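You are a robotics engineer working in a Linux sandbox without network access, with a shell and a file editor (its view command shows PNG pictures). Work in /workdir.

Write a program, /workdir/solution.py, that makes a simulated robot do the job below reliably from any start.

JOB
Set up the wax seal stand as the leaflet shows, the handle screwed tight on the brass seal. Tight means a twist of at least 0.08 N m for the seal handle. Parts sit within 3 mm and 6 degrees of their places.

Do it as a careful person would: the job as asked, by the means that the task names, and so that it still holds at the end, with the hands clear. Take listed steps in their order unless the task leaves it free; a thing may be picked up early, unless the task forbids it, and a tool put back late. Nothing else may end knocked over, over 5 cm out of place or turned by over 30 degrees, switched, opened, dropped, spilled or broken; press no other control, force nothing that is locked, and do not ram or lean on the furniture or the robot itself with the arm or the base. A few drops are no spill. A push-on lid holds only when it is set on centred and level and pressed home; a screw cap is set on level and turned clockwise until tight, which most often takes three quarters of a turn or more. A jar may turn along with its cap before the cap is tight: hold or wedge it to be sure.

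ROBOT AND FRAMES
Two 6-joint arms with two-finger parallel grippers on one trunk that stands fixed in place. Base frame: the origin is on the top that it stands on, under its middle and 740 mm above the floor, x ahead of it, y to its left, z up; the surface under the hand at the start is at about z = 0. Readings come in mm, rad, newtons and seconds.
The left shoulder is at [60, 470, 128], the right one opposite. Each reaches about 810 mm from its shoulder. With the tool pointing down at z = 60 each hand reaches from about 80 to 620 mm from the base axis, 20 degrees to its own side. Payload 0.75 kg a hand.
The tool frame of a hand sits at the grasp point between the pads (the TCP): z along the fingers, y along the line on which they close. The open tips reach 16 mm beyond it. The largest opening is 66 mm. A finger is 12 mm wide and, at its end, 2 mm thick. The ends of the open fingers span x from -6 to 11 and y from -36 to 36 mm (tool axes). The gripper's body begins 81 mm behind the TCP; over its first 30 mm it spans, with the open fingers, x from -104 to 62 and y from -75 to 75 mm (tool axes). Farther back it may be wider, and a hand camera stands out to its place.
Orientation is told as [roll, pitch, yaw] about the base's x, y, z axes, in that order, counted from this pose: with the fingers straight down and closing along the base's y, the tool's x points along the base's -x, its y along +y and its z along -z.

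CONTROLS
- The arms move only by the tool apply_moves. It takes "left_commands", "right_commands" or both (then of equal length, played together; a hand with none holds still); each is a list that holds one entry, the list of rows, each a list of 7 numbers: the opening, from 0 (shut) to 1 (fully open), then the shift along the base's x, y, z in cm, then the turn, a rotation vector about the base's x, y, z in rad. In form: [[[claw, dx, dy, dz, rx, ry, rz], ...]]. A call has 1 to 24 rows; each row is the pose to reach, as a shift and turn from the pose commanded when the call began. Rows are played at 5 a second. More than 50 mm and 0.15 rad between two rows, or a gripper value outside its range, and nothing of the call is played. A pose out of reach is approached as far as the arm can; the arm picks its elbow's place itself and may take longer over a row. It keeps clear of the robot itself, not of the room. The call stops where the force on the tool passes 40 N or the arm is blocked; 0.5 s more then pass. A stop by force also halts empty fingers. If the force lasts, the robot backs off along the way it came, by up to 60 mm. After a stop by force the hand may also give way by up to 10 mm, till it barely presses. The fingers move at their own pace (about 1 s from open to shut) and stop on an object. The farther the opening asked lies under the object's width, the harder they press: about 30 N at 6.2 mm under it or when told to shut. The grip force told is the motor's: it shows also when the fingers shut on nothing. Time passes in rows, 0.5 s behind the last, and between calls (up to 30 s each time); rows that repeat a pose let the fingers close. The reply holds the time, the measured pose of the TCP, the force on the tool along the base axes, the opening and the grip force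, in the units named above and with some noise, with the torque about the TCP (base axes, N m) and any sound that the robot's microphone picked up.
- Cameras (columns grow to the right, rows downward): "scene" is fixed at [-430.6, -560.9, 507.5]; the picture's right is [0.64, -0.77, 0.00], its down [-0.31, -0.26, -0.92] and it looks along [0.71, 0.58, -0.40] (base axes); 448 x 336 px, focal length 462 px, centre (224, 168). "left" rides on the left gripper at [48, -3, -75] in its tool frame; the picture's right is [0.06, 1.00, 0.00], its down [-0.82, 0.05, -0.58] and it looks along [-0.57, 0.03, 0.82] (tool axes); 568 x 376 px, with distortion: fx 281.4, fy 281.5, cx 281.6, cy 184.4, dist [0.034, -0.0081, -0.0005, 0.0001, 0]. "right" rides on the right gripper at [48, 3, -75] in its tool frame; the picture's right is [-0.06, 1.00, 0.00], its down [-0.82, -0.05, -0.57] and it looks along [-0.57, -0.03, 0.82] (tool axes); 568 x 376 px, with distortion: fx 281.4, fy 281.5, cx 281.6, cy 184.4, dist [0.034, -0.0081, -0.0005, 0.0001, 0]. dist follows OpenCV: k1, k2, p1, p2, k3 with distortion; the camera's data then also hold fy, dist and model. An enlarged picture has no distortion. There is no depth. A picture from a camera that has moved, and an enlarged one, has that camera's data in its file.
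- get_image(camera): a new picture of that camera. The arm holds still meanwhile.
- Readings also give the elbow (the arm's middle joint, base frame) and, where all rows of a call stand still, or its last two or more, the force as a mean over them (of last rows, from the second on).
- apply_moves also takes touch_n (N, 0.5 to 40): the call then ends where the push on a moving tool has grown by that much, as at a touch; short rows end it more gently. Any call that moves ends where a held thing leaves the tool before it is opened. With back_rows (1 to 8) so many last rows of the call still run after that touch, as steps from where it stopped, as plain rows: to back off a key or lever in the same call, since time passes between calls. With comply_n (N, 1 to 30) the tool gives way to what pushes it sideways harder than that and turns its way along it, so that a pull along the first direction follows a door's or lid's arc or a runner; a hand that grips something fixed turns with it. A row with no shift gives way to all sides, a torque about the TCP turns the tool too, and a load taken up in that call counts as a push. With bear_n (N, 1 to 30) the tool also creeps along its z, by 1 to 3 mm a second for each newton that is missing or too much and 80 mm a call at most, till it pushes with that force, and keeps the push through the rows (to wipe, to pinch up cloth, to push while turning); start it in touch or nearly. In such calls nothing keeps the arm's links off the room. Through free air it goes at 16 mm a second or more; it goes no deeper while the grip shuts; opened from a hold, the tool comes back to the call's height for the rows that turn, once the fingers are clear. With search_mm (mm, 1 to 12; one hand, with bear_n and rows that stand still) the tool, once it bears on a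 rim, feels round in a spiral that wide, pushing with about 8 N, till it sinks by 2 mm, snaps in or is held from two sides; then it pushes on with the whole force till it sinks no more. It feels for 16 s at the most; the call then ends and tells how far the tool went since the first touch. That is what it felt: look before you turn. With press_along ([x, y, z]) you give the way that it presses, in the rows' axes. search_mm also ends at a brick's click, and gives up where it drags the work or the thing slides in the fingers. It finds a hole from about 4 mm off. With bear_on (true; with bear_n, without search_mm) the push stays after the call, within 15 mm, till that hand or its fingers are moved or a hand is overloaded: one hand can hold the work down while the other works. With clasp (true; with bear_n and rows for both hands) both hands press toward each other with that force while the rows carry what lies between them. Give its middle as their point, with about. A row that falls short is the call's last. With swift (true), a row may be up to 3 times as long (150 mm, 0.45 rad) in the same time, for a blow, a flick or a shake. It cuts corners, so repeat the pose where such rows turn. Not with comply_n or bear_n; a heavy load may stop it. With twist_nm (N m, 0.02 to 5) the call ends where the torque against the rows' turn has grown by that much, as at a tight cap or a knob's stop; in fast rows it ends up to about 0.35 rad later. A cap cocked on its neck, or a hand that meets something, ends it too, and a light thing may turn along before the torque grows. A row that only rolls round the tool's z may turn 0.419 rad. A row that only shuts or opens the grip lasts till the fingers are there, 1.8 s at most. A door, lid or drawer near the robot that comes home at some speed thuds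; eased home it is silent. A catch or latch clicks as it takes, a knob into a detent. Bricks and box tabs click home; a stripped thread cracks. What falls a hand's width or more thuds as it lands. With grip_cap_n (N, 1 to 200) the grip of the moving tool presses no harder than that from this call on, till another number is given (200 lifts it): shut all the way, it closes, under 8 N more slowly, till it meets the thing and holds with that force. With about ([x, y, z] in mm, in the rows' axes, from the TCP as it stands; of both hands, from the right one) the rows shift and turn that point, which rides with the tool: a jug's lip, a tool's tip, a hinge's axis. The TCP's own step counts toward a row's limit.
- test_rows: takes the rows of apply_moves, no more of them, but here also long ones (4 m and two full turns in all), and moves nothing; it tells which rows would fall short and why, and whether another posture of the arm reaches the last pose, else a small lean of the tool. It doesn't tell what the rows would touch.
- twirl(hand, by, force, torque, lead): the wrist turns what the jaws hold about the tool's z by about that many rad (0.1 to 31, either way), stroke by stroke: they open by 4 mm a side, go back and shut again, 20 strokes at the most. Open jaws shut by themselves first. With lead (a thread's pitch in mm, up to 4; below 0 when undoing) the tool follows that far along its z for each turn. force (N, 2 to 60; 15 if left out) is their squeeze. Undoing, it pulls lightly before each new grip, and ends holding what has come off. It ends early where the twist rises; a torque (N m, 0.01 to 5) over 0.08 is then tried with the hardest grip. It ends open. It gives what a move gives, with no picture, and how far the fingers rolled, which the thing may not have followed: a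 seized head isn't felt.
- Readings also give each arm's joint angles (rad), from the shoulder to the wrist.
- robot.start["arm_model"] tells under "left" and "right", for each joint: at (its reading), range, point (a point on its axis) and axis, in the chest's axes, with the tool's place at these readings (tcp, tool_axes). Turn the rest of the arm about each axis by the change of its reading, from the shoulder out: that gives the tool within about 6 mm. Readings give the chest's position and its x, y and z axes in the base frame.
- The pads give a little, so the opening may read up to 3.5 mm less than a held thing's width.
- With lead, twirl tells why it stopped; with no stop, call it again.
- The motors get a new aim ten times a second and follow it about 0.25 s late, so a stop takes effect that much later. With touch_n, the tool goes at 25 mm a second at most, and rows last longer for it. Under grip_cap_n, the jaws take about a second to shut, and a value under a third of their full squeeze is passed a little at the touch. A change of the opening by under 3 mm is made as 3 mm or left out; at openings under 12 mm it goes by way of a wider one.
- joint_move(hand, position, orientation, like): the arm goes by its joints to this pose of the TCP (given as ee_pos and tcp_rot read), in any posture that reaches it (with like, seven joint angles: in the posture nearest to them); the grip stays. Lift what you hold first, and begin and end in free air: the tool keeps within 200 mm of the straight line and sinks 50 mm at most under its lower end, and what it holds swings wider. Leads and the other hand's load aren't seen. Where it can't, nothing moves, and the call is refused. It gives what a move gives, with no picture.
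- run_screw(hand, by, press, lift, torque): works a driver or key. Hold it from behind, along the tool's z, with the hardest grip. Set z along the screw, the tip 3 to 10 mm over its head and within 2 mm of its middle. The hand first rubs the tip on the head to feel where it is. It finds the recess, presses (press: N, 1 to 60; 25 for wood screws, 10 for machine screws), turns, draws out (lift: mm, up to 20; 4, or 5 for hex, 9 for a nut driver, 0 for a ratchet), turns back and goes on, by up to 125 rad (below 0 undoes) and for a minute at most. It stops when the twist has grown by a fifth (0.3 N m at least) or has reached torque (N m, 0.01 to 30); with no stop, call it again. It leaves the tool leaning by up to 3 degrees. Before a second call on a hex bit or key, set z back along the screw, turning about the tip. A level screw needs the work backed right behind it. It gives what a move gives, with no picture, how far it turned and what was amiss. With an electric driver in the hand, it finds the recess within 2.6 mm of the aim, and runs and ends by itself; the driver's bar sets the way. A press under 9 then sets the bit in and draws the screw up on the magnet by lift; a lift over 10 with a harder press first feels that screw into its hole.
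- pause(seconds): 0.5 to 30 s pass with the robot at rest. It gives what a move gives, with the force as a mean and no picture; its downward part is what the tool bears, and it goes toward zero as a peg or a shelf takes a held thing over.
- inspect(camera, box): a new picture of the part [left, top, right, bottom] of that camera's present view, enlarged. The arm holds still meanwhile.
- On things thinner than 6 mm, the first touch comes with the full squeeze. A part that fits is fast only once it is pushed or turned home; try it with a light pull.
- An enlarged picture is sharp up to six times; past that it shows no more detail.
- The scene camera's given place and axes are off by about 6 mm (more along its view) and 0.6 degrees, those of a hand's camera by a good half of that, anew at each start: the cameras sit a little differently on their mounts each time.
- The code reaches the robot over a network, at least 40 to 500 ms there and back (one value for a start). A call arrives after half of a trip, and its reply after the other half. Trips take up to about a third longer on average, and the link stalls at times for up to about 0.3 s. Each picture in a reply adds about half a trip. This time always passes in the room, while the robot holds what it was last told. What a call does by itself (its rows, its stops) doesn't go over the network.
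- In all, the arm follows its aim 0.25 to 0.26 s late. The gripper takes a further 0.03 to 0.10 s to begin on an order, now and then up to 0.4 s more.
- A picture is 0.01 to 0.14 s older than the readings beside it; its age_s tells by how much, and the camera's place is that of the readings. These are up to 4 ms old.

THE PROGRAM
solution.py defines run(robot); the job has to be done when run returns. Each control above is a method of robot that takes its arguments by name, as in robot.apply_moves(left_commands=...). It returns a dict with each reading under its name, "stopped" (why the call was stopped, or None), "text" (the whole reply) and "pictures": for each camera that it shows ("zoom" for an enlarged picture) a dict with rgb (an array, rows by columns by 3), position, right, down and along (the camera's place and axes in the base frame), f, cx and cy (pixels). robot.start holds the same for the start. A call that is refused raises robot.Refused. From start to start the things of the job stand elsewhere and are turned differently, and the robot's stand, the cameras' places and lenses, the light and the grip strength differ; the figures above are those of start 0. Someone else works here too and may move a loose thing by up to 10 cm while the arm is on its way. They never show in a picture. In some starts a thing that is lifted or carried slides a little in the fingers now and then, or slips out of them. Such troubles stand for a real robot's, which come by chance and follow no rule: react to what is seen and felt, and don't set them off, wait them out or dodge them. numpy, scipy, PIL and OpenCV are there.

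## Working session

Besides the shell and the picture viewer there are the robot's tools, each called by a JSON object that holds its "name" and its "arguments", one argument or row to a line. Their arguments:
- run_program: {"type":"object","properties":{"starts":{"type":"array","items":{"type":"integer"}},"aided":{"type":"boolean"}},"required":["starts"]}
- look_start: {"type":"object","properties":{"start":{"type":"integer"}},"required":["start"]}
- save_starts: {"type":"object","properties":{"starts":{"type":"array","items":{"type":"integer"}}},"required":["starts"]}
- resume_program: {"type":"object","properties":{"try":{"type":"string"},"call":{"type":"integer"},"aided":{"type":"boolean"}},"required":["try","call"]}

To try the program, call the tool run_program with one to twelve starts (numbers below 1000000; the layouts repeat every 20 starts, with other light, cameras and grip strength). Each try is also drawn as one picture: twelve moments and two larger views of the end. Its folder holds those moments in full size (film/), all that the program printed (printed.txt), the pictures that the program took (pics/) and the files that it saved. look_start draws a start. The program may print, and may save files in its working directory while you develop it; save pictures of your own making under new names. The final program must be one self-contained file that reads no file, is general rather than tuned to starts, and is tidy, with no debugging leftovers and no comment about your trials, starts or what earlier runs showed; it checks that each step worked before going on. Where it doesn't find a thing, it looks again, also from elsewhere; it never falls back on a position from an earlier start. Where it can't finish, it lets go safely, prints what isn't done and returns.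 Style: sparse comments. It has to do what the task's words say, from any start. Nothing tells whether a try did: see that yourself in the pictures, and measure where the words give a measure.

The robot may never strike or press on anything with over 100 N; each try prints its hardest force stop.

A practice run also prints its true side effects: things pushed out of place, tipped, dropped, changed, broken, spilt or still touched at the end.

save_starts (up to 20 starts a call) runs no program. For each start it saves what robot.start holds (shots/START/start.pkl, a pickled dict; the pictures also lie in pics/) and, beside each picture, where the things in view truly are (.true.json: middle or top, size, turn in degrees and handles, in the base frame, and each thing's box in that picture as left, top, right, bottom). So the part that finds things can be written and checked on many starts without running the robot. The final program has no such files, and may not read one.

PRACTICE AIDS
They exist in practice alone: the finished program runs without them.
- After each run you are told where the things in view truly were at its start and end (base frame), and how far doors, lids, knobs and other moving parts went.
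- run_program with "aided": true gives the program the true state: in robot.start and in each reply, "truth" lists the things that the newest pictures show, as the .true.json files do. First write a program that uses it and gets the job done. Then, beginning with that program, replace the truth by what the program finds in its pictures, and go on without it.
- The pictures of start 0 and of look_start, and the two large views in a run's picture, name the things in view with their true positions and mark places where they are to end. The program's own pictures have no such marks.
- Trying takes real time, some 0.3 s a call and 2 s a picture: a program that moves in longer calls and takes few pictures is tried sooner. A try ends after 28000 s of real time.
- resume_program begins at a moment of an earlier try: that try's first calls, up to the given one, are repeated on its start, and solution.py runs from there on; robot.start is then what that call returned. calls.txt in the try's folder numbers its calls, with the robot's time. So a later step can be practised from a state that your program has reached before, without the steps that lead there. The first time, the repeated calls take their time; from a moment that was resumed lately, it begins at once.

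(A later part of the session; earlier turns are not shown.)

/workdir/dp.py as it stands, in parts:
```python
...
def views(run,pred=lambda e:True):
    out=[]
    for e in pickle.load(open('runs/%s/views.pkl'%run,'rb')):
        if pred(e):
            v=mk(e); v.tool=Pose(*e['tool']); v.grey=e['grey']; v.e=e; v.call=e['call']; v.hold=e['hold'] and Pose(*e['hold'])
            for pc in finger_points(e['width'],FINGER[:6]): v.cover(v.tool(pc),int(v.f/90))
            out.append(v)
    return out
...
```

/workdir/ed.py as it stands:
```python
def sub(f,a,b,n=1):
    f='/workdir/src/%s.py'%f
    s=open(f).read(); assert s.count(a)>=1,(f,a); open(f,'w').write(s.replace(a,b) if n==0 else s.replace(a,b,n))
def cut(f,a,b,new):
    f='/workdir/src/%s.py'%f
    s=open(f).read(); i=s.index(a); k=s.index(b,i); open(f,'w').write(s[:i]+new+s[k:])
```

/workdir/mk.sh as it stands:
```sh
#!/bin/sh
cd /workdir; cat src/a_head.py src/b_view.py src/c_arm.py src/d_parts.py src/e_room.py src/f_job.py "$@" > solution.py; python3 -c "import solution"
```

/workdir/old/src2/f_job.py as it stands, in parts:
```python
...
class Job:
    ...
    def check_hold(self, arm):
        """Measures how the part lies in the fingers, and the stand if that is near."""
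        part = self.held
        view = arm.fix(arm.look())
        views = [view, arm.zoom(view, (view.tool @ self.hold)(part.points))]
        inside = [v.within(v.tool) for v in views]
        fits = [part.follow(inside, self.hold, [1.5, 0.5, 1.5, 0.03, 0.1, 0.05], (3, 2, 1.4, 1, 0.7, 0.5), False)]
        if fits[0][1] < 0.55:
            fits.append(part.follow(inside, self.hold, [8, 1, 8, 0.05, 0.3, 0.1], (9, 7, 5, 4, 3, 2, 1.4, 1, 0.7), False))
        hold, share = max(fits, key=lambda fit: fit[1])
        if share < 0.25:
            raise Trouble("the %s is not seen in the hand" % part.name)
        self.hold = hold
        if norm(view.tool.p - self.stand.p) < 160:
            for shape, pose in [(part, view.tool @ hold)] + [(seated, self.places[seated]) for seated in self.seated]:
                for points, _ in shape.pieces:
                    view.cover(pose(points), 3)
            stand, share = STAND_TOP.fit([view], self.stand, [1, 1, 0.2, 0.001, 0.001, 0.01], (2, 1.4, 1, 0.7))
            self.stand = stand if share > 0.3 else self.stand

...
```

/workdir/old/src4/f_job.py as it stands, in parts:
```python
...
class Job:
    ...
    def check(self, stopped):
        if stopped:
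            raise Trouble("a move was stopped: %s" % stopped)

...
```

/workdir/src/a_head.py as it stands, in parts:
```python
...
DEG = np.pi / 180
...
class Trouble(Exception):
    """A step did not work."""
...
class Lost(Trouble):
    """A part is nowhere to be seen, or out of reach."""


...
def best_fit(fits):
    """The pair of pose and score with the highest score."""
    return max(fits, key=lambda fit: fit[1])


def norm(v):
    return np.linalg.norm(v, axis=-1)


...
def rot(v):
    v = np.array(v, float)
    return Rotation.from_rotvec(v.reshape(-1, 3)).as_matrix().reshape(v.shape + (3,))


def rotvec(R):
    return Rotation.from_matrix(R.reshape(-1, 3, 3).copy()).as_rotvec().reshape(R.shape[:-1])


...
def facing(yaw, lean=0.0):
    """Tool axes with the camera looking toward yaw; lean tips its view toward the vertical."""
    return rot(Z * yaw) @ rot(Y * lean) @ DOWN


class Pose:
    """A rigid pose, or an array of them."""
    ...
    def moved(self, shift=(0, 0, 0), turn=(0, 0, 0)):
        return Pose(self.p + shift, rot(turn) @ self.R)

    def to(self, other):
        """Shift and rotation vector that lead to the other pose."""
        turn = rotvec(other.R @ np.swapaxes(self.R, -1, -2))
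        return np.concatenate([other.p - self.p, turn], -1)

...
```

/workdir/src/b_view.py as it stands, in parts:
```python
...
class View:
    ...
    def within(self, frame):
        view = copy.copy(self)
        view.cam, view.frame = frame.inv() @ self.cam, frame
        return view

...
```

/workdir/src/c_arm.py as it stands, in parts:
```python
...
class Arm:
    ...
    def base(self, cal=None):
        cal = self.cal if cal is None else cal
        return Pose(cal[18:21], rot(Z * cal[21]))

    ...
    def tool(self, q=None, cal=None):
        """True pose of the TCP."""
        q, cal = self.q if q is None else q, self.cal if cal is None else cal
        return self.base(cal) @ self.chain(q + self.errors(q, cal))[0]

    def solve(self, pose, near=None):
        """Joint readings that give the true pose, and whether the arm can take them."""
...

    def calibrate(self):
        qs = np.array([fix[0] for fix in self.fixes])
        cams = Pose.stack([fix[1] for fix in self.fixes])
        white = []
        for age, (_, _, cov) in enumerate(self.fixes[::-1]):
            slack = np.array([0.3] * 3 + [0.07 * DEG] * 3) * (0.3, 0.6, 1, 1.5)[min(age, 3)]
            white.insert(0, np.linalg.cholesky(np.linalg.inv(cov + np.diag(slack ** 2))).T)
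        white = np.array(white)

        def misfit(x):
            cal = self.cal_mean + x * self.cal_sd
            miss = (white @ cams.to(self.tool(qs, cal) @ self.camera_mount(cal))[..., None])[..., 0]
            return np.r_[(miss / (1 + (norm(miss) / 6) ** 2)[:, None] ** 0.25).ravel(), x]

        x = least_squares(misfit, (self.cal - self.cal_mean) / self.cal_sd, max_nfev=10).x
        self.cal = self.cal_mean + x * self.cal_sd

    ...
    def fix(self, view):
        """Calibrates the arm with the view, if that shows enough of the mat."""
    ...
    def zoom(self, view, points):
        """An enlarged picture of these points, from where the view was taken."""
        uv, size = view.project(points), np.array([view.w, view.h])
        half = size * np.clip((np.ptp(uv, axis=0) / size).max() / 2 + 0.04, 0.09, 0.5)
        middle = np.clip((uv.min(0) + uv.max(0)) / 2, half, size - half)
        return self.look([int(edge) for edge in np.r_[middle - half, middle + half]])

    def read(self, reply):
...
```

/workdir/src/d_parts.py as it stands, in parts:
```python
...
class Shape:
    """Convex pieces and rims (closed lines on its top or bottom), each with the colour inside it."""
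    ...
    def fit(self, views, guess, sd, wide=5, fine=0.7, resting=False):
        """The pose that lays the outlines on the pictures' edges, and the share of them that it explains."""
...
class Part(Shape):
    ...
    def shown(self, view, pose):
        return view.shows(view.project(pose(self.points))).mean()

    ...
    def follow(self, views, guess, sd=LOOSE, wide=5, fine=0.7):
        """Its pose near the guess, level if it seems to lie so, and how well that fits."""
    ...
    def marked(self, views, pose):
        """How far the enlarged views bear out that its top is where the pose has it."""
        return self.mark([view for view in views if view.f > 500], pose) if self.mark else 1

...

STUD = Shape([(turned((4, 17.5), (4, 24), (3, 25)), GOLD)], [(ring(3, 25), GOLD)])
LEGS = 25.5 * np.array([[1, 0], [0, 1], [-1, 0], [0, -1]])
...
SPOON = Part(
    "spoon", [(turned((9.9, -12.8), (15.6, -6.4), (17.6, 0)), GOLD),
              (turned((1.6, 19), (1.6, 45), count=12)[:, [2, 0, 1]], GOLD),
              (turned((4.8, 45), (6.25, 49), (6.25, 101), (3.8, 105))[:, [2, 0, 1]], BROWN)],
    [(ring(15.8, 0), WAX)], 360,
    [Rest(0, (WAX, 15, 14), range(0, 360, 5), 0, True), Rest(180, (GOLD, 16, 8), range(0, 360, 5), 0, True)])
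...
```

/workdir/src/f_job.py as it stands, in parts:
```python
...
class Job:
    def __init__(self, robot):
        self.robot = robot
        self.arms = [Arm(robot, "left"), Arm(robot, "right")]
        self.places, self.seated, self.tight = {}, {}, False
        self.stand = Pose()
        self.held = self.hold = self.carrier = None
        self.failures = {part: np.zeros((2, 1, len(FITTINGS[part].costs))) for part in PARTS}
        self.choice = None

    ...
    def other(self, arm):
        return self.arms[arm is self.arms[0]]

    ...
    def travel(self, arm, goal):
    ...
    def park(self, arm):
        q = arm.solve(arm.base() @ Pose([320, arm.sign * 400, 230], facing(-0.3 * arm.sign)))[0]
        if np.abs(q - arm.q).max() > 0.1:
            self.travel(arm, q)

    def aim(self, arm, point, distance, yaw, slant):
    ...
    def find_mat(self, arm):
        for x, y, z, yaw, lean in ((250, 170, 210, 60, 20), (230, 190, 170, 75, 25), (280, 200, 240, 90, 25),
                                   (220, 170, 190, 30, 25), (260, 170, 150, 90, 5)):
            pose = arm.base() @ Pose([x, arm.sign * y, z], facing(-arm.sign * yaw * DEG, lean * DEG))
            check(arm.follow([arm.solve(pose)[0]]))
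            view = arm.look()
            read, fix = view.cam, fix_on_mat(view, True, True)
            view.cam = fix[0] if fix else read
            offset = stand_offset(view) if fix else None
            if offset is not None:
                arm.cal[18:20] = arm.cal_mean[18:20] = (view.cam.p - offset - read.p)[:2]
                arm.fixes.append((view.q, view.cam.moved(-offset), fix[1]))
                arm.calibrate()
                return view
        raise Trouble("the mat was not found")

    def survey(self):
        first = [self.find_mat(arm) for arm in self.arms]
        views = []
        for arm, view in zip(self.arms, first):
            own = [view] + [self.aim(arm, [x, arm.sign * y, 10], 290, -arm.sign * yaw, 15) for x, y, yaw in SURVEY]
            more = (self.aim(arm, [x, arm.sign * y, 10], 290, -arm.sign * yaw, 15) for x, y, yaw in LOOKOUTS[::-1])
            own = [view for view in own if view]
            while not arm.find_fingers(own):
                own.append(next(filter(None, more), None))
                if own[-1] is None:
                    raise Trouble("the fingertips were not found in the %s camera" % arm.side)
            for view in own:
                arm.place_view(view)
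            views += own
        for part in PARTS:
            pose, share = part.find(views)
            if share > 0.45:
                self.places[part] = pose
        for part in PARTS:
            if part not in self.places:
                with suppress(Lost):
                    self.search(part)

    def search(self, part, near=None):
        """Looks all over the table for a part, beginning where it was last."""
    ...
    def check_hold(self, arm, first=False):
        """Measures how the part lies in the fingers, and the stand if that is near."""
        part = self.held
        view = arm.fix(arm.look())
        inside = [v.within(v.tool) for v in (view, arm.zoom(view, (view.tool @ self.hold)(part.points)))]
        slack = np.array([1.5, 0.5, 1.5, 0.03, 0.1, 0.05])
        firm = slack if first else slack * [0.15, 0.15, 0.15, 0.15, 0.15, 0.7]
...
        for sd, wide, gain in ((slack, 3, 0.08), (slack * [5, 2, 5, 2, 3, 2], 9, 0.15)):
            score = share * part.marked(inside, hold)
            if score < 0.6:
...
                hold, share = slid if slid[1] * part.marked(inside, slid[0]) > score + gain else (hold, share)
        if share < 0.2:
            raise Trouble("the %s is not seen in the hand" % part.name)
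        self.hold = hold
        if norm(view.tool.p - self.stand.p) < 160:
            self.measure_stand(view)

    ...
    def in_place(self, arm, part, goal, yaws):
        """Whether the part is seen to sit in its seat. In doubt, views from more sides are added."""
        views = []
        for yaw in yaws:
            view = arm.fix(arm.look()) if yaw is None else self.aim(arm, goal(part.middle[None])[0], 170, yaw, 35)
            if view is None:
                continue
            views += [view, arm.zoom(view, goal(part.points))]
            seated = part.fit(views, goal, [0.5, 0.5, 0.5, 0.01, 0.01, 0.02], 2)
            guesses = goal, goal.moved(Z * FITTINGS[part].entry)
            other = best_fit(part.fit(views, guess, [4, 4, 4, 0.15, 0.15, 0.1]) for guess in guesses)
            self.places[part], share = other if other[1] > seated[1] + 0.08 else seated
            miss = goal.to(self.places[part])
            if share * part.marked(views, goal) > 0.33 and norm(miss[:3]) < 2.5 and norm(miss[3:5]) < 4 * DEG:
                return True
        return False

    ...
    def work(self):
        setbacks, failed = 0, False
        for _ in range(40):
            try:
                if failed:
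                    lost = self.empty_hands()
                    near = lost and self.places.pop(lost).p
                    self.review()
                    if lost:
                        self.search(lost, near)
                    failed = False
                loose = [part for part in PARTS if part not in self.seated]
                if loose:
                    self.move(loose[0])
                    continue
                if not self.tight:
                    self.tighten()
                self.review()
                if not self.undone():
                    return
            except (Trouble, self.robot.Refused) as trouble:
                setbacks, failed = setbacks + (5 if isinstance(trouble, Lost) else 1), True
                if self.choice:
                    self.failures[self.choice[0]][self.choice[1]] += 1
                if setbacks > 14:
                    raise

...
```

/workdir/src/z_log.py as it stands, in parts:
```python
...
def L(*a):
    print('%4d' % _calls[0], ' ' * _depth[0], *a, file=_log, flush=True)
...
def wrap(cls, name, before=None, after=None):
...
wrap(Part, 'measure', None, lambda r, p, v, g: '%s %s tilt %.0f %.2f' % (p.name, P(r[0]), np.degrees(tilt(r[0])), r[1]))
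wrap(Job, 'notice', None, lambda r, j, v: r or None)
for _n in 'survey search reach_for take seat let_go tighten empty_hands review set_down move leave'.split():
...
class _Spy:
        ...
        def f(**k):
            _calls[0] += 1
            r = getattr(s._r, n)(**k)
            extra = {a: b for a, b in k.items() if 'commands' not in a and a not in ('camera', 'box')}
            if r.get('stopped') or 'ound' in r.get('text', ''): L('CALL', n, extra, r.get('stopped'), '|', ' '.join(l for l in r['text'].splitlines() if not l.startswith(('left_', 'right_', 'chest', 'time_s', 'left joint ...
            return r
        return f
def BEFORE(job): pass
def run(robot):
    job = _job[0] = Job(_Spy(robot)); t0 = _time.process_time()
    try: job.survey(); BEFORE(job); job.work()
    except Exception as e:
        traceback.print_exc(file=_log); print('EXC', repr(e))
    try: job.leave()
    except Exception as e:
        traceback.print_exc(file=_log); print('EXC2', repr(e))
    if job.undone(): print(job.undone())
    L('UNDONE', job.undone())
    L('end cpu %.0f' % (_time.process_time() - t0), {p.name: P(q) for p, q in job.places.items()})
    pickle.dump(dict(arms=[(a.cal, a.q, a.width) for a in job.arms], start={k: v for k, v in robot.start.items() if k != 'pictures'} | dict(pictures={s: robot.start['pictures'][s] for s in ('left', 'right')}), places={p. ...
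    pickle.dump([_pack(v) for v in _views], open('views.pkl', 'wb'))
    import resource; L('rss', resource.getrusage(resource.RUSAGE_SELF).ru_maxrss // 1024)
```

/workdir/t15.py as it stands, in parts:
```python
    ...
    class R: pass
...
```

```bash
cd /workdir; cat > t17.py <<'E'
from dp import *
import glob,re,sys
goal=Pose([0.2,0.1,82.3],rot(Z*90*DEG))
for d in sorted(sum([glob.glob('runs/%s_*'%a) for a in sys.argv[1:]],[])):
    log=open(d+'/log.txt').read().splitlines()
    ends=[int(l[:4]) for l in log if re.search('in_place -> .* spoon',l)]
    if not ends: continue
    allv=views(d[5:],lambda e:e['side'] in ('left','right') and e['held'] is None and any(c-12<=e['call']<=c for c in ends))
    out=''
    for c in ends:
        vs=[v for v in allv if c-12<=v.call<=c and SPOON.shown(v,goal)>.4 and norm(v.cam.p-goal.p)<260]
        if not vs: continue
        fits=[SPOON.fit(vs,goal.moved(turn=Y*r*DEG),[3,3,3,.15,.15,.1],3,.5) for r in (-7,0,7)]
        p,s=best_fit(fits); m=goal.to(p)
        out+=' | %d n%d z%.1f pitch %.1f roll %.1f (%.2f)'%(c,len(vs),m[2],m[3]/DEG,m[4]/DEG,s)
    print(d[9:],out)
E
python3 t17.py 027 031 030
```

```text
start60  | 219 n2 z0.0 pitch -0.1 roll -0.7 (0.87) | 285 n2 z0.6 pitch 0.4 roll -1.2 (0.78) | 500 n2 z0.3 pitch 0.4 roll -0.6 (0.77)
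start61  | 194 n2 z-0.3 pitch 0.5 roll -1.0 (0.86) | 491 n2 z-0.4 pitch 0.5 roll -0.7 (0.80)
start62  | 200 n2 z0.3 pitch 0.2 roll -2.0 (0.80) | 475 n2 z0.9 pitch 0.2 roll -1.5 (0.79)
start63  | 216 n2 z0.4 pitch 0.2 roll -2.5 (0.86) | 540 n2 z0.7 pitch 0.3 roll -1.9 (0.79)
start64  | 211 n2 z-0.0 pitch -0.1 roll -1.3 (0.87) | 468 n2 z0.5 pitch 0.2 roll -0.4 (0.77)
start65  | 222 n2 z0.2 pitch 0.2 roll -1.2 (0.85) | 249 n2 z0.7 pitch 0.3 roll -0.9 (0.80) | 523 n2 z0.6 pitch 0.2 roll -0.7 (0.80)
start67  | 150 n2 z0.4 pitch 0.2 roll -1.2 (0.85) | 416 n2 z0.5 pitch 0.3 roll -1.0 (0.80)
start68  | 158 n4 z0.8 pitch 0.1 roll -7.0 (0.87) | 420 n2 z0.9 pitch 0.0 roll -5.3 (0.81)
start72  | 176 n2 z0.7 pitch 0.5 roll -0.9 (0.88) | 454 n2 z0.5 pitch 0.3 roll -0.9 (0.81)
start75  | 388 n2 z-0.5 pitch -0.4 roll -0.7 (0.85) | 702 n2 z0.6 pitch 0.0 roll -0.6 (0.80)
start77  | 214 n6 z0.7 pitch 0.0 roll -6.1 (0.85) | 475 n2 z0.9 pitch -0.3 roll -3.5 (0.77)
start79  | 214 n2 z0.2 pitch 0.1 roll -4.7 (0.85) | 508 n2 z0.3 pitch 0.2 roll -3.7 (0.82)
start91  | 397 n2 z-0.5 pitch 0.1 roll 1.3 (0.79) | 731 n2 z0.1 pitch 0.2 roll 1.3 (0.80)
start94  | 587 n7 z1.2 pitch -0.0 roll -9.3 (0.88) | 622 n2 z0.3 pitch 0.3 roll -1.1 (0.87) | 939 n2 z0.5 pitch 0.3 roll -0.8 (0.80)
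start101  | 143 n2 z0.0 pitch 0.3 roll 0.2 (0.87) | 472 n2 z-0.0 pitch 0.3 roll 0.1 (0.81)
start102  | 225 n2 z0.3 pitch 0.1 roll -3.3 (0.86) | 506 n2 z1.0 pitch 0.4 roll -1.9 (0.75)
start103  | 168 n2 z0.4 pitch 0.3 roll -0.7 (0.82) | 460 n2 z0.7 pitch 0.3 roll 0.8 (0.78)
start104  | 143 n2 z0.3 pitch 0.2 roll -1.3 (0.87) | 437 n2 z0.5 pitch 0.2 roll -0.6 (0.81)
start105  | 156 n8 z1.1 pitch 0.0 roll -7.8 (0.84) | 196 n2 z0.5 pitch 0.4 roll 0.6 (0.86) | 475 n2 z0.5 pitch 0.1 roll 1.2 (0.76)
start107  | 157 n2 z-0.4 pitch -0.1 roll 0.2 (0.87) | 462 n2 z0.4 pitch 0.3 roll 0.5 (0.72)
start108  | 141 n2 z-0.7 pitch -0.6 roll -0.5 (0.88) | 388 n2 z0.6 pitch 0.1 roll 0.3 (0.75)
start109  | 155 n2 z-0.2 pitch 0.3 roll -1.1 (0.86) | 420 n2 z0.1 pitch 0.3 roll -0.9 (0.82)
start110  | 153 n6 z0.8 pitch -0.1 roll -6.9 (0.88) | 300 n4 z0.3 pitch 0.3 roll -6.5 (0.87) | 562 n2 z0.9 pitch -0.0 roll -5.4 (0.81)
start111  | 222 n2 z-0.1 pitch 0.4 roll -0.4 (0.83) | 496 n2 z0.2 pitch 0.2 roll -0.1 (0.79)
start80  | 184 n8 z1.0 pitch -0.1 roll -10.0 (0.81) | 235 n2 z-0.6 pitch -0.5 roll 0.8 (0.87) | 520 n2 z0.5 pitch 0.2 roll 0.7 (0.76)
```

```bash
cd /workdir; python3 t17.py 026 027 031 030 029 > v/rolls.txt; cat > t18.py <<'E'
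import re,glob
rows=[]
for line in open('v/rolls.txt'):
    name=line.split()[0]
    for m in re.finditer(r'\| (\d+) n\d+ z(\S+) pitch (\S+) roll (\S+)',line):
        c=int(m[1])
        for d in glob.glob('runs/0[23]*_'+name):
            if d[5:8] not in ('026','027','029','030','031'): continue
            log=open(d+'/log.txt').read().splitlines()
            k=[i for i,l in enumerate(log) if re.match(r' *%d .*in_place -> .* spoon'%c,l)]
            if not k: continue
            prev=[l for l in log[max(k[0]-45,0):k[0]] if 'fit ' not in l and 'refix' not in l and 'crept' not in l and 'FIXED' not in l]
            g=[i for i,l in enumerate(prev) if 'let_go' in l]
            if not g or any('in_place' in l or 'review' in l for l in prev[g[-1]:]): continue
            g=g[-1]; f=lambda l:re.sub(r'\[ +','[',re.sub(' +',' ',l[5:])).replace('straight -> ','').replace('check_hold -> spoon part','H').replace('grip -> ','').strip()
            pl=[l for l in log[:k[0]] if 'plan -> spoon' in l][-1]
            ch=[l for l in prev[:g] if 'check_hold' in l][-1]
            rows.append((float(m[4]),name[5:],prev[g].split()[-1][0],re.search(r'lean \d+',pl)[0][5:],f(ch),'' if prev[g-1]==ch else f(prev[g-1]),'|',f(prev[g+2]).split(' F')[0]))
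for r in sorted(rows): print(*r)
E
python3 t18.py
```

```text
-10.0 80 l 5 H [0.35 3.19 86.77] [0.4 -0.4 89.9] stand [0.09 0.23 0. ] [0. -0. 0.] err [-0.14 0.58 2.18] F [-1.4 6.6 4. ] | err [1.81 -0.51 0.25]
-9.3 94 l 6 H [1.46 -0.42 88.71] [0.9 -0.7 89.5] stand [0.08 0.11 -0. ] [-0. -0. -0.] err [1.04 0.04 2.38] F [4.6 -15.3 1.8] | err [0.94 0.46 -2.71]
-7.8 105 l 10 H [0.32 -0.28 91.51] [0.2 -0.2 89.6] stand [0.16 0. 0. ] [0. -0. -0.1] err [0.17 -0.19 0.68] F [8. -18.8 10.9] | err [-0.28 -0.17 2.39]
-7.0 68 l 3 H [-0.14 -0.5 89.23] [0.4 -0.5 89.9] stand [0.32 0.24 0.1 ] [0. 0. -0.] err [-0.6 -0.24 1.4 ] F [3.3 -7.4 15.3] | err [-0.35 0.82 -1.32]
-6.9 110 l 10 H [-1.5 1.34 86.65] [0.3 0.2 89.5] stand [0.08 -0.09 0. ] [0. -0. -0.] err [-0.42 0.1 1.3 ] F [-0.9 4.1 6.5] | err [-0.51 -0.87 -1.74]
-6.1 77 l 11 H [-0.33 2.02 87.93] [-0.2 -0.3 89.9] stand [0.22 1.04 0. ] [0. -0. 0.] err [0.35 -0.41 1.21] F [-0.8 -3.3 6.4] | err [-0.28 -0. -0.81]
-5.1 56 l 9 H [-0.98 1.2 87.82] [-0.4 0.2 90.1] stand [0.33 0.16 -0.01] [0. -0. 0.] err [0.92 -2.02 1.25] F [-8.1 16.2 -0.5] | err [-0.29 -0.13 -2.02]
-4.7 79 l 4 H [-0.14 1.31 90.65] [-0.7 0.7 90.2] stand [0.39 1.44 0.07] [0. -0. 0.] err [-0.83 0.63 2.36] F [-6.3 16. -0.2] | err [0.93 0.1 -2.43]
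-3.9 46 l 4 H [0.06 0.99 88.16] [1.2 -0.9 90.2] stand [0.44 1.29 -0.03] [0. 0. 0.1] err [-0.09 -0.21 2.85] F [6.6 -14.2 2.7] | err [0.09 -0.37 -2.02]
-3.3 102 l 5 H [-0.4 0.98 88.43] [0. -0. 89.7] stand [-0.02 0. 0. ] [0. 0. 0.] err [-0.35 0.08 1.01] F [0.8 -0.1 8. ] | err [0.91 1.02 -1.82]
-3.3 58 l 11 H [0.4 0.61 90.34] [0.2 -0.1 90. ] stand [0.15 0.5 0.21] [0. 0. -0.] err [-0.59 -0.03 0.68] F [2.5 -3.1 5.4] | err [0.05 -0.19 -3.62]
-2.8 51 l 5 H [0.15 0.61 90.49] [-0.4 0. 90.1] stand [0.3 0.48 0.15] [0. 0. 0.] err [-0.33 -0.21 1.41] F [-1.5 3.7 6.5] | err [-0.25 0.43 -5.31]
-2.7 13 l 4 H [-0.67 -0.26 89.83] [-0.1 -0. 89.6] stand [0.12 0. 0. ] [0. -0. -0.1] err [-0.65 0.83 1. ] F [2.4 -5.8 9.8] | err [0.11 -0.41 -2.36]
-2.5 63 l 5 H [-1.09 2.13 88.22] [0.1 0.3 90.1] stand [-0.27 0.73 0.04] [0. -0. -0.] err [0.25 -0.06 1.43] F [1.1 -2.6 10. ] | err [0.9 1.49 -2.87]
-2.0 50 l 10 H [-0.33 0.63 89.93] [0.2 -0.1 89.8] stand [0.08 0.31 -0.06] [0. -0. 0.] err [0.21 -0.52 1.29] F [1.7 -1.8 9. ] | err [0.66 -0.51 -0.45]
-2.0 62 l 4 H [-0.06 0.27 89.58] [-0.3 0. 90.1] stand [0.26 0.16 -0.03] [0. -0. 0.1] err [0.22 -0.12 1.07] F [0.3 -2.6 10.4] | err [0.51 1.6 0.06]
-1.8 16 l 10 H [-0.5 1.15 88.49] [-0.4 0.1 89.9] stand [0.13 0.08 -0. ] [-0. -0. -0.] err [-0.28 0.47 1.69] F [-6.2 11.5 3.4] | err [-0.01 0.7 -3.49]
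-1.7 54 l 2 H [-0.37 0.84 90.83] [-0.5 -0.1 90. ] stand [0.26 0.72 0.09] [0. 0. -0.] err [-0.24 -0.32 1.35] F [0.1 -3. 7.3] | err [0.06 -0.52 -2.52]
-1.3 104 l 4 H [0.49 1.33 89.32] [0.2 -0.4 90. ] stand [0.24 0.16 0. ] [-0. -0. -0.] err [0.68 -0. 1.65] F [-1. 1.3 4.3] | err [-0.84 -1.41 2.65]
-1.3 64 l 3 H [0.64 1.82 89.44] [-0.2 -0.3 90.1] stand [0.15 0.27 0.04] [0. -0. -0.] err [-0.37 0.24 0.89] F [-4.1 9.7 2.6] | err [-0.99 0.09 -0.63]
-1.2 3 l 4 H [0.15 0.89 90.45] [-0. -0.2 89.8] stand [0.18 0.12 0. ] [-0. -0. -0.] err [0.35 -0.42 1.03] F [0.6 -2.6 7.4] | err [-0.74 0.39 -4.02]
-1.2 65 l 5 H [0.22 0.29 88.41] [-0.5 -0. 90.4] stand [0.22 0.34 0.01] [0. 0. 0.1] err [-0.75 -0.28 1.55] F [0.6 -3. 5.4] | err [0.69 0.42 -0.7 ]
-1.2 67 l 4 H [0.6 0.06 90.27] [-0.3 -0.2 90.1] stand [0.16 0.26 -0.07] [0. 0. 0.] err [-0.13 -0.62 0.87] F [0.3 -2.7 7.7] | err [0.16 -0.89 -3.03]
-1.1 109 l 5 H [0.86 1.2 90.78] [-0. 0.2 89.9] stand [0.24 0.2 0. ] [0. -0. -0.] err [0.39 -0.29 1.67] F [-0.2 0. 5.4] | err [-0.36 -0.02 -2.27]
-1.1 94 l 10 H [0.01 1. 88.81] [0.1 -0.2 90.3] stand [0.15 0.25 0. ] [-0. -0. -0.] err [-0.42 0.32 1.28] F [0.9 -2.5 8. ] | err [0.2 -0.29 -0.98]
-1.0 52 l 4 H [0.49 0.66 88.53] [-0.2 0.3 90.1] stand [0.1 1.16 0.09] [0.1 0. -0. ] err [0.3 -0.19 0.6 ] F [1.7 -1.7 7.9] | err [-0.4 -0.21 -2.79]
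-1.0 61 l 2 H [0.29 -0.08 90.72] [-0. -0.1 90. ] stand [0.25 0.24 -0.03] [0. -0. 0.] err [0.15 0.35 0.98] F [0.3 -3.3 6.7] | err [-0.93 0.15 -1.63]
-0.9 72 l 4 H [0.95 -0.48 88.82] [-0.1 0.1 89.6] stand [0.12 0.19 -0.05] [0. -0. 0.] err [0.39 -0.01 1.45] F [3.6 -7.5 9.9] | err [-0.61 -0.1 -2.24]
-0.7 103 l 4 H [-0.34 -0.62 90.06] [-0.4 -0. 89.9] stand [0.1 -0. -0. ] [-0. -0. -0.] err [-0.17 -0.19 1.09] F [0.7 -4.7 9.7] | err [0.59 -0.59 -2.3 ]
-0.7 60 l 2 H [-0.87 0.94 89.18] [-0.1 -0.2 90.3] stand [0.19 0.31 0. ] [0. 0. 0.1] err [-0.86 1.5 1.8 ] F [0.2 -2.1 4.2] | err [-0.11 0.53 0.58]
-0.7 75 l 9 H [-0.32 0.92 89.77] [-0.1 0.3 89.5] stand [0.23 0.31 0.11] [0. -0. 0.] err [0.29 -0.13 1.87] F [-0.4 5.1 5.4] | err [0.12 -0.41 0.67]
-0.5 108 l 2 H [1.27 1.75 88.31] [0.4 -0.3 90.3] stand [0.22 0.37 0. ] [0. -0. -0.1] err [-0.12 0.4 0.49] F [1.5 -3.1 6.2] | err [-0.07 -0.6 -1.38]
-0.4 111 l 11 H [0.29 0.68 88.03] [0.2 -0.1 90.2] stand [0.2 -0. -0. ] [-0. -0. -0.1] err [0.18 0.24 2.7 ] F [1.3 -2.1 5.1] | err [-0.97 0.16 0.2 ]
-0.1 53 l 7 H [-0.85 0.52 90.14] [-0.5 0. 89.9] stand [0.29 0.42 -0.02] [0. 0. 0.] err [-0.8 -0.14 1.16] F [0.8 -2.1 8.1] | err [-1.56 0.21 -4.57]
0.2 101 l 2 H [-0.18 2.44 88.38] [0.4 -0.4 90. ] stand [0.23 0.51 0. ] [0. -0. -0.1] err [0.51 -0.48 1.35] F [-1.4 -0.2 5.8] | err [-1.24 -0.25 -0.03]
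0.2 107 l 9 H [0.53 -0.6 89.19] [0.2 0.1 89.9] stand [0.16 0.23 0. ] [0. -0. -0.] err [-0.02 0.48 1.19] F [-0.3 -1.7 5.1] | err [-0.51 0.78 -2.36]
0.6 105 r 10 H [-0.58 0.4 87.54] [0.1 0.6 90. ] stand [0.15 -0.01 -0. ] [-0. -0. -0.1] err [-0.62 0.68 1.84] F [5.3 11.1 11.8] | err [0.89 -0.24 0.81]
0.8 80 l 10 H [-0.67 0.27 90.04] [-0.3 0.2 89.7] stand [0.1 0.37 0. ] [0. -0. 0.] err [-0.26 0.51 0.45] F [-2.6 4.7 4.1] | err [1.07 -1.44 2.37]
1.1 55 l 3 H [0.04 -0.55 90.47] [0.3 -0.3 90.2] stand [0.24 -0.06 0.01] [0. 0. 0.1] err [-0.62 -0.21 2.16] F [0.9 -3. 10.5] | err [0.86 -0.41 -4.54]
1.3 91 l 11 H [-0.2 -0.05 90.77] [0. 0.2 90.2] stand [0.2 0. 0. ] [0. -0. -0.1] err [-0.15 -0.44 1.07] F [1.4 -1.8 9. ] | err [0.71 -0.49 -1.67]
1.4 42 l 3 H [0.16 0.89 88.76] [0.1 0.1 90.4] stand [0.15 0.34 -0.06] [0. 0. 0.] err [-0.29 0.02 0.97] F [1.4 -1.3 9.5] | err [-0.24 -0.08 -1.74]
1.7 4 l 4 H [-0.47 1.63 88.23] [0.2 0.3 89.7] stand [0.1 0.09 -0. ] [-0. -0. -0.1] err [0.67 0.96 0.87] F [2. -1.6 7.5] | err [1.76 -2.47 3.03]
2.3 49 l 8 H [-0.71 0.69 86.64] [0.3 -0. 90.1] stand [0.13 0.36 0.1 ] [0. 0. -0.] err [0.66 0.22 1.68] F [0. -2.7 4.7] | err [-0.68 0.03 -2.52]
```

```bash
cd /workdir; cat > t19.py <<'E'
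from dp import *
import glob,re,sys
for a in sys.argv[1:]:
    d=glob.glob('runs/'+a)[0]
    vs=views(d[5:],lambda e:e['held']=='spoon')
    out=''
    for v,w in zip(vs[::2],vs[1::2]):
        pose=v.tool@v.hold
        fits=[SPOON.fit([v,w],pose@Pose(R=rot(X*r*DEG)),[2,2,2,.15,.15,.1],3,.5) for r in (-7,0,7)]
        p,s=best_fit(fits); r=rotvec(pose.R.T@p.R)/DEG
        out+=' | %d %.1f abs %.1f (%.2f)'%(v.call,r[0],np.degrees(np.arcsin(p.R[2,1])),s)
    print(d[9:],out)
E
python3 t19.py 031_start80 030_start94 031_start105 027_start68 031_start110 027_start77 027_start79 031_start101 031_start107 031_start108
```

```text
start80  | 152 -2.1 abs -1.7 (0.70) | 157 -5.6 abs -5.5 (0.79) | 161 -6.3 abs -6.4 (0.80) | 166 -4.5 abs -4.4 (0.72) | 203 1.7 abs -7.3 (0.79) | 207 -0.1 abs 0.0 (0.80) | 211 1.1 abs 1.0 (0.78) | 228 -1.1 abs -1.1 (0.76)
start94  | 549 -3.2 abs -0.7 (0.79) | 553 -8.1 abs -8.4 (0.84) | 557 -8.8 abs -8.7 (0.81) | 568 -8.1 abs -8.0 (0.82) | 603 -0.8 abs -10.3 (0.82) | 606 -0.1 abs -0.3 (0.84) | 610 -0.2 abs -0.2 (0.82) | 615 -1.8 abs -1.9 (0.84)
start105  | 124 -2.3 abs -1.3 (0.75) | 129 -1.5 abs -1.8 (0.76) | 133 -8.3 abs -8.3 (0.76) | 138 -8.4 abs -8.4 (0.78) | 175 0.2 abs -7.6 (0.77) | 179 0.2 abs 0.0 (0.74) | 183 0.1 abs 0.3 (0.76) | 189 0.7 abs 1.2 (0.76)
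start68  | 119 -0.9 abs 1.2 (0.70) | 123 -7.7 abs -7.1 (0.80) | 127 -8.1 abs -8.0 (0.79) | 133 -7.9 abs -8.2 (0.80) | 147 -7.8 abs -7.9 (0.80)
start110  | 123 -0.7 abs -1.6 (0.68) | 128 -8.0 abs -7.9 (0.77) | 132 -7.9 abs -8.5 (0.80) | 138 -7.8 abs -7.5 (0.79)
start77  | 183 -2.8 abs -2.2 (0.68) | 188 -6.1 abs -6.2 (0.80) | 192 -5.1 abs -5.4 (0.79) | 199 -6.4 abs -6.8 (0.76)
start79  | 186 -4.6 abs -2.0 (0.74) | 191 -3.5 abs -3.6 (0.81) | 195 -3.6 abs -3.2 (0.81) | 207 -4.8 abs -4.8 (0.80)
start101  | 122 -1.4 abs 1.1 (0.73) | 127 -1.5 abs -1.4 (0.83) | 131 -0.4 abs -0.5 (0.84) | 136 -0.5 abs -0.5 (0.81)
start107  | 129 2.6 abs 2.4 (0.69) | 133 2.1 abs 2.4 (0.73) | 137 0.4 abs 0.5 (0.79) | 150 2.2 abs 2.3 (0.79)
start108  | 114 0.8 abs 2.9 (0.60) | 118 -0.2 abs 0.3 (0.74) | 122 -1.0 abs -1.0 (0.75) | 134 -0.4 abs -0.3 (0.70)
```

```bash
cd /workdir; cat > t19.py <<'E'
from dp import *
import glob,re,sys
for a in sys.argv[1:]:
    d=glob.glob('runs/'+a)[0]
    vs=views(d[5:],lambda e:e['held']=='spoon')
    out=''
    for v,w,nx in zip(vs[::2],vs[1::2],vs[2::2]+[vs[-1]]):
        hold=nx.hold
        own=[u.within(u.tool@hold) for u in (v,w)]
        p,s=SPOON.fit(own,Pose(),[0.1, 0.5, 0.1, 0.15, 0.003, 0.003],3,.5)
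        out+=' | %d %.1f y%.1f (%.2f)'%(v.call,rotvec(p.R)[0]/DEG,p.p[1],s)
    print(d[9:],out)
E
python3 t19.py 031_start80 030_start94 031_start105 027_start68 031_start110 027_start77 027_start79 031_start101 031_start107 031_start108 031_start109 031_start111 031_start104 031_start103 027_start6{1,2,3,4,7}
```

```text
start80  | 152 -0.8 y-0.0 (0.73) | 157 -4.5 y-0.0 (0.74) | 161 -5.1 y-0.0 (0.78) | 166 1.7 y-0.2 (0.65) | 203 0.4 y-0.0 (0.79) | 207 0.5 y0.0 (0.80) | 211 0.4 y0.0 (0.79) | 228 0.4 y0.0 (0.77)
start94  | 549 -1.8 y-0.0 (0.79) | 553 0.6 y0.0 (0.64) | 557 1.2 y0.0 (0.66) | 568 1.4 y-0.1 (0.64) | 603 -0.5 y0.0 (0.82) | 606 -0.6 y-0.0 (0.82) | 610 -0.7 y0.1 (0.82) | 615 -0.7 y-0.0 (0.84)
start105  | 124 -2.0 y0.0 (0.75) | 129 -2.1 y0.1 (0.73) | 133 -6.8 y-0.0 (0.76) | 138 -1.0 y0.0 (0.58) | 175 0.3 y-0.0 (0.76) | 179 0.2 y0.0 (0.74) | 183 0.3 y0.0 (0.76) | 189 0.2 y0.1 (0.76)
start68  | 119 -0.8 y0.0 (0.70) | 123 -7.4 y-0.0 (0.81) | 127 -7.4 y0.0 (0.80) | 133 -7.3 y0.0 (0.80) | 147 3.8 y0.1 (0.66)
start110  | 123 -0.4 y0.0 (0.68) | 128 -5.5 y0.1 (0.76) | 132 -6.6 y0.1 (0.80) | 138 -6.4 y0.0 (0.78)
start77  | 183 -2.2 y0.0 (0.68) | 188 -4.6 y0.1 (0.80) | 192 -4.2 y0.1 (0.77) | 199 -3.6 y0.0 (0.76)
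start79  | 186 -3.6 y0.0 (0.74) | 191 -2.9 y0.0 (0.82) | 195 -3.0 y0.1 (0.80) | 207 -3.0 y0.0 (0.80)
start101  | 122 -0.7 y-0.0 (0.72) | 127 0.0 y-0.1 (0.84) | 131 -0.2 y0.1 (0.84) | 136 -0.3 y0.0 (0.81)
start107  | 129 1.0 y0.0 (0.68) | 133 1.5 y-0.1 (0.72) | 137 1.2 y-0.0 (0.79) | 150 0.8 y0.0 (0.75)
start108  | 114 -0.1 y0.0 (0.58) | 118 -0.0 y-0.0 (0.75) | 122 -0.0 y-0.0 (0.74) | 134 0.3 y0.0 (0.68)
start109  | 134 -0.1 y0.0 (0.80) | 138 -0.2 y-0.0 (0.82) | 142 -0.2 y-0.0 (0.81) | 148 -0.2 y0.1 (0.81)
start111  | 201 0.6 y-0.0 (0.73) | 206 -0.7 y0.1 (0.79) | 210 -0.5 y0.0 (0.78) | 215 -0.3 y0.0 (0.77)
start104  | 121 0.7 y-0.0 (0.71) | 125 1.1 y0.1 (0.80) | 129 1.3 y0.0 (0.81) | 136 1.3 y0.1 (0.80)
start103  | 145 -0.8 y0.0 (0.76) | 150 -0.9 y0.1 (0.75) | 154 -1.2 y0.1 (0.79) | 161 -1.1 y0.0 (0.79)
start61  | 174 -0.5 y-0.0 (0.71) | 179 -0.7 y0.0 (0.82) | 183 -0.7 y0.1 (0.82) | 187 -0.7 y0.1 (0.83)
start62  | 179 -0.0 y-0.0 (0.69) | 184 -0.1 y-0.1 (0.76) | 188 -0.2 y-0.0 (0.74) | 193 -0.3 y-0.0 (0.77)
start63  | 194 -3.0 y0.0 (0.79) | 199 -3.7 y0.1 (0.81) | 203 -3.6 y0.1 (0.80) | 209 -3.3 y-0.1 (0.78)
start64  | 185 -0.6 y0.0 (0.72) | 189 -0.3 y0.0 (0.79) | 193 -0.5 y0.0 (0.77) | 204 -0.3 y0.0 (0.79)
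start67  | 128 -1.6 y0.0 (0.73) | 132 -1.5 y-0.1 (0.80) | 136 -1.6 y-0.0 (0.78) | 143 -1.7 y-0.0 (0.79)
```

```bash
cd /workdir; python3 - <<'E'
from ed import *
cut('f_job','''        hold, share = part.fit(inside, self.hold, firm, 3, 0.5)''','''        if share < 0.2:''','''        hold, share = part.fit(inside, self.hold, firm, 3, 0.5)
        for sd, wide, doubt, gain in ((slack, 3, 0.8, 0.08), (slack * [5, 2, 5, 2, 3, 2], 9, 0.6, 0.15)):
            score = share * part.marked(inside, hold)
            if score < doubt:
                slid = part.fit(inside, self.hold, sd, wide, 0.5)
                hold, share = slid if slid[1] * part.marked(inside, slid[0]) > score + gain else (hold, share)
        if part is SPOON:
            roll, share = spoon_roll([v.within(view.tool @ hold) for v in views])
            hold = hold @ roll
''')
sub('f_job','''        inside = [v.within(v.tool) for v in (view, arm.zoom(view, (view.tool @ self.hold)(part.points)))]
''','''        views = [view, arm.zoom(view, (view.tool @ self.hold)(part.points))]
        inside = [v.within(v.tool) for v in views]
''')
sub('d_parts','''STUD = Shape(''','''def spoon_roll(views):
    """How the spoon has rolled about its round grip, in views within its supposed pose."""
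    guesses = [Pose(R=rot(X * roll * DEG)) for roll in (0, -7, 7)]
    return best_fit(SPOON.fit(views, guess, [0.3, 0.5, 0.3, 0.1, 0.01, 0.01], 3, 0.5) for guess in guesses)


STUD = Shape(''')
sub('f_job','''            self.places[part], share = other if other[1] > seated[1] + 0.08 else seated
''','''            self.places[part], share = other if other[1] > seated[1] + 0.08 else seated
            if part is SPOON:
                roll, share = spoon_roll([v.within(other[0]) for v in views])
                self.places[part] = other[0] @ roll
''')
sub('f_job','norm(miss[3:5]) < 4 * DEG','norm(miss[3:5]) < 3.5 * DEG')
# start-up
sub('f_job','''        q = arm.solve(arm.base() @ Pose([320, arm.sign * 400, 230], facing(-0.3 * arm.sign)))[0]
        if np.abs(q - arm.q).max() > 0.1:
            self.travel(arm, q)
''','''        if np.abs(arm.parked() - arm.q).max() > 0.1:
            self.travel(arm, arm.parked())
''')
sub('c_arm','''    def calibrate(self):''','''    def parked(self):
        """Joint readings that keep the hand high and on its own side."""
        return self.solve(self.base() @ Pose([320, self.sign * 400, 230], facing(-0.3 * self.sign)))[0]

    def calibrate(self):''')
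sub('f_job','''                arm.cal[18:20] = arm.cal_mean[18:20] = (view.cam.p - offset - read.p)[:2]
                arm.fixes.append((view.q, view.cam.moved(-offset), fix[1]))
                arm.calibrate()
                return view
''','''                arm.cal[18:20] = arm.cal_mean[18:20] = arm.cal[18:20] + (view.cam.p - offset - read.p)[:2]
                arm.fixes.append((view.q, view.cam.moved(-offset), fix[1]))
                arm.calibrate()
                return view
''')
sub('f_job','''        first = [self.find_mat(arm) for arm in self.arms]
''','''        check(self.arms[0].follow([self.arms[0].parked()]))
        first = []
        for arm in self.arms:
            check(self.other(arm).follow([self.other(arm).parked()]))
            first.append(self.find_mat(arm))
''')
E
sed -n '/def find_mat/,/def search/p' src/f_job.py
```

```text
    def find_mat(self, arm):
        for x, y, z, yaw, lean in ((250, 170, 210, 60, 20), (230, 190, 170, 75, 25), (280, 200, 240, 90, 25),
                                   (220, 170, 190, 30, 25), (260, 170, 150, 90, 5)):
            pose = arm.base() @ Pose([x, arm.sign * y, z], facing(-arm.sign * yaw * DEG, lean * DEG))
            check(arm.follow([arm.solve(pose)[0]]))
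            view = arm.look()
            read, fix = view.cam, fix_on_mat(view, True, True)
            view.cam = fix[0] if fix else read
            offset = stand_offset(view) if fix else None
            if offset is not None:
                arm.cal[18:20] = arm.cal_mean[18:20] = arm.cal[18:20] + (view.cam.p - offset - read.p)[:2]
                arm.fixes.append((view.q, view.cam.moved(-offset), fix[1]))
                arm.calibrate()
                return view
        raise Trouble("the mat was not found")

    def survey(self):
        check(self.arms[0].follow([self.arms[0].parked()]))
        first = []
        for arm in self.arms:
            check(self.other(arm).follow([self.other(arm).parked()]))
            first.append(self.find_mat(arm))
        views = []
        for arm, view in zip(self.arms, first):
            own = [view] + [self.aim(arm, [x, arm.sign * y, 10], 290, -arm.sign * yaw, 15) for x, y, yaw in SURVEY]
            more = (self.aim(arm, [x, arm.sign * y, 10], 290, -arm.sign * yaw, 15) for x, y, yaw in LOOKOUTS[::-1])
            own = [view for view in own if view]
            while not arm.find_fingers(own):
                own.append(next(filter(None, more), None))
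                if own[-1] is None:
                    raise Trouble("the fingertips were not found in the %s camera" % arm.side)
            for view in own:
                arm.place_view(view)
            views += own
        for part in PARTS:
            pose, share = part.find(views)
            if share > 0.45:
                self.places[part] = pose
        for part in PARTS:
            if part not in self.places:
                with suppress(Lost):
                    self.search(part)

    def search(self, part, near=None):
```

```bash
cd /workdir; python3 - <<'E'
from ed import *
blk='''        if part is SPOON:
            roll, share = spoon_roll([v.within(view.tool @ hold) for v in views])
            hold = hold @ roll
'''
sub('f_job',blk,'')
sub('f_job','''        for sd, wide, doubt, gain in''',blk+'''        for sd, wide, doubt, gain in''')
sub('f_job','''        check(self.arms[0].follow([self.arms[0].parked()]))
        first = []
        for arm in self.arms:
            check(self.other(arm).follow([self.other(arm).parked()]))
            first.append(self.find_mat(arm))
''','''        first = [self.find_mat(arm) for arm in self.arms]
''')
sub('f_job','''    def find_mat(self, arm):
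''','''    def find_mat(self, arm):
        check(self.other(arm).follow([self.other(arm).parked()]))
''')
sub('f_job','raise Trouble("the mat was not found")','raise Lost("the mat was not found")')
sub('f_job','raise Trouble("the fingertips were','raise Lost("the fingertips were')
sub('a_head','"""A part is nowhere to be seen, or out of reach."""','"""A thing is nowhere to be seen, or out of reach."""')
sub('f_job','''            views += own
''','''            views += own
        self.surveyed = True
''')
sub('f_job','''        self.places, self.seated, self.tight = {}, {}, False
''','''        self.places, self.seated = {}, {}
        self.surveyed = self.tight = False
''')
sub('f_job','''                    failed = False
                loose =''','''                    failed = False
                if not self.surveyed:
                    self.survey()
                loose =''')
sub('f_job','''        job.survey()
        job.work()''','''        job.work()''')
sub('z_log','try: job.survey(); BEFORE(job); job.work()','try: BEFORE(job); job.work()')
sub('dev_topple','def BEFORE(job):\n','def BEFORE(job):\n    job.survey()\n')
sub('z_log','''wrap(Job, 'notice',''','''_sr = spoon_roll
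def spoon_roll(views):
    r = _sr(views); L('   roll %.1f %.2f' % (rotvec(r[0].R)[0] / DEG, r[1])); return r
wrap(Job, 'notice',''')
E
./mk.sh src/z_log.py
```

```text
(no output)
```

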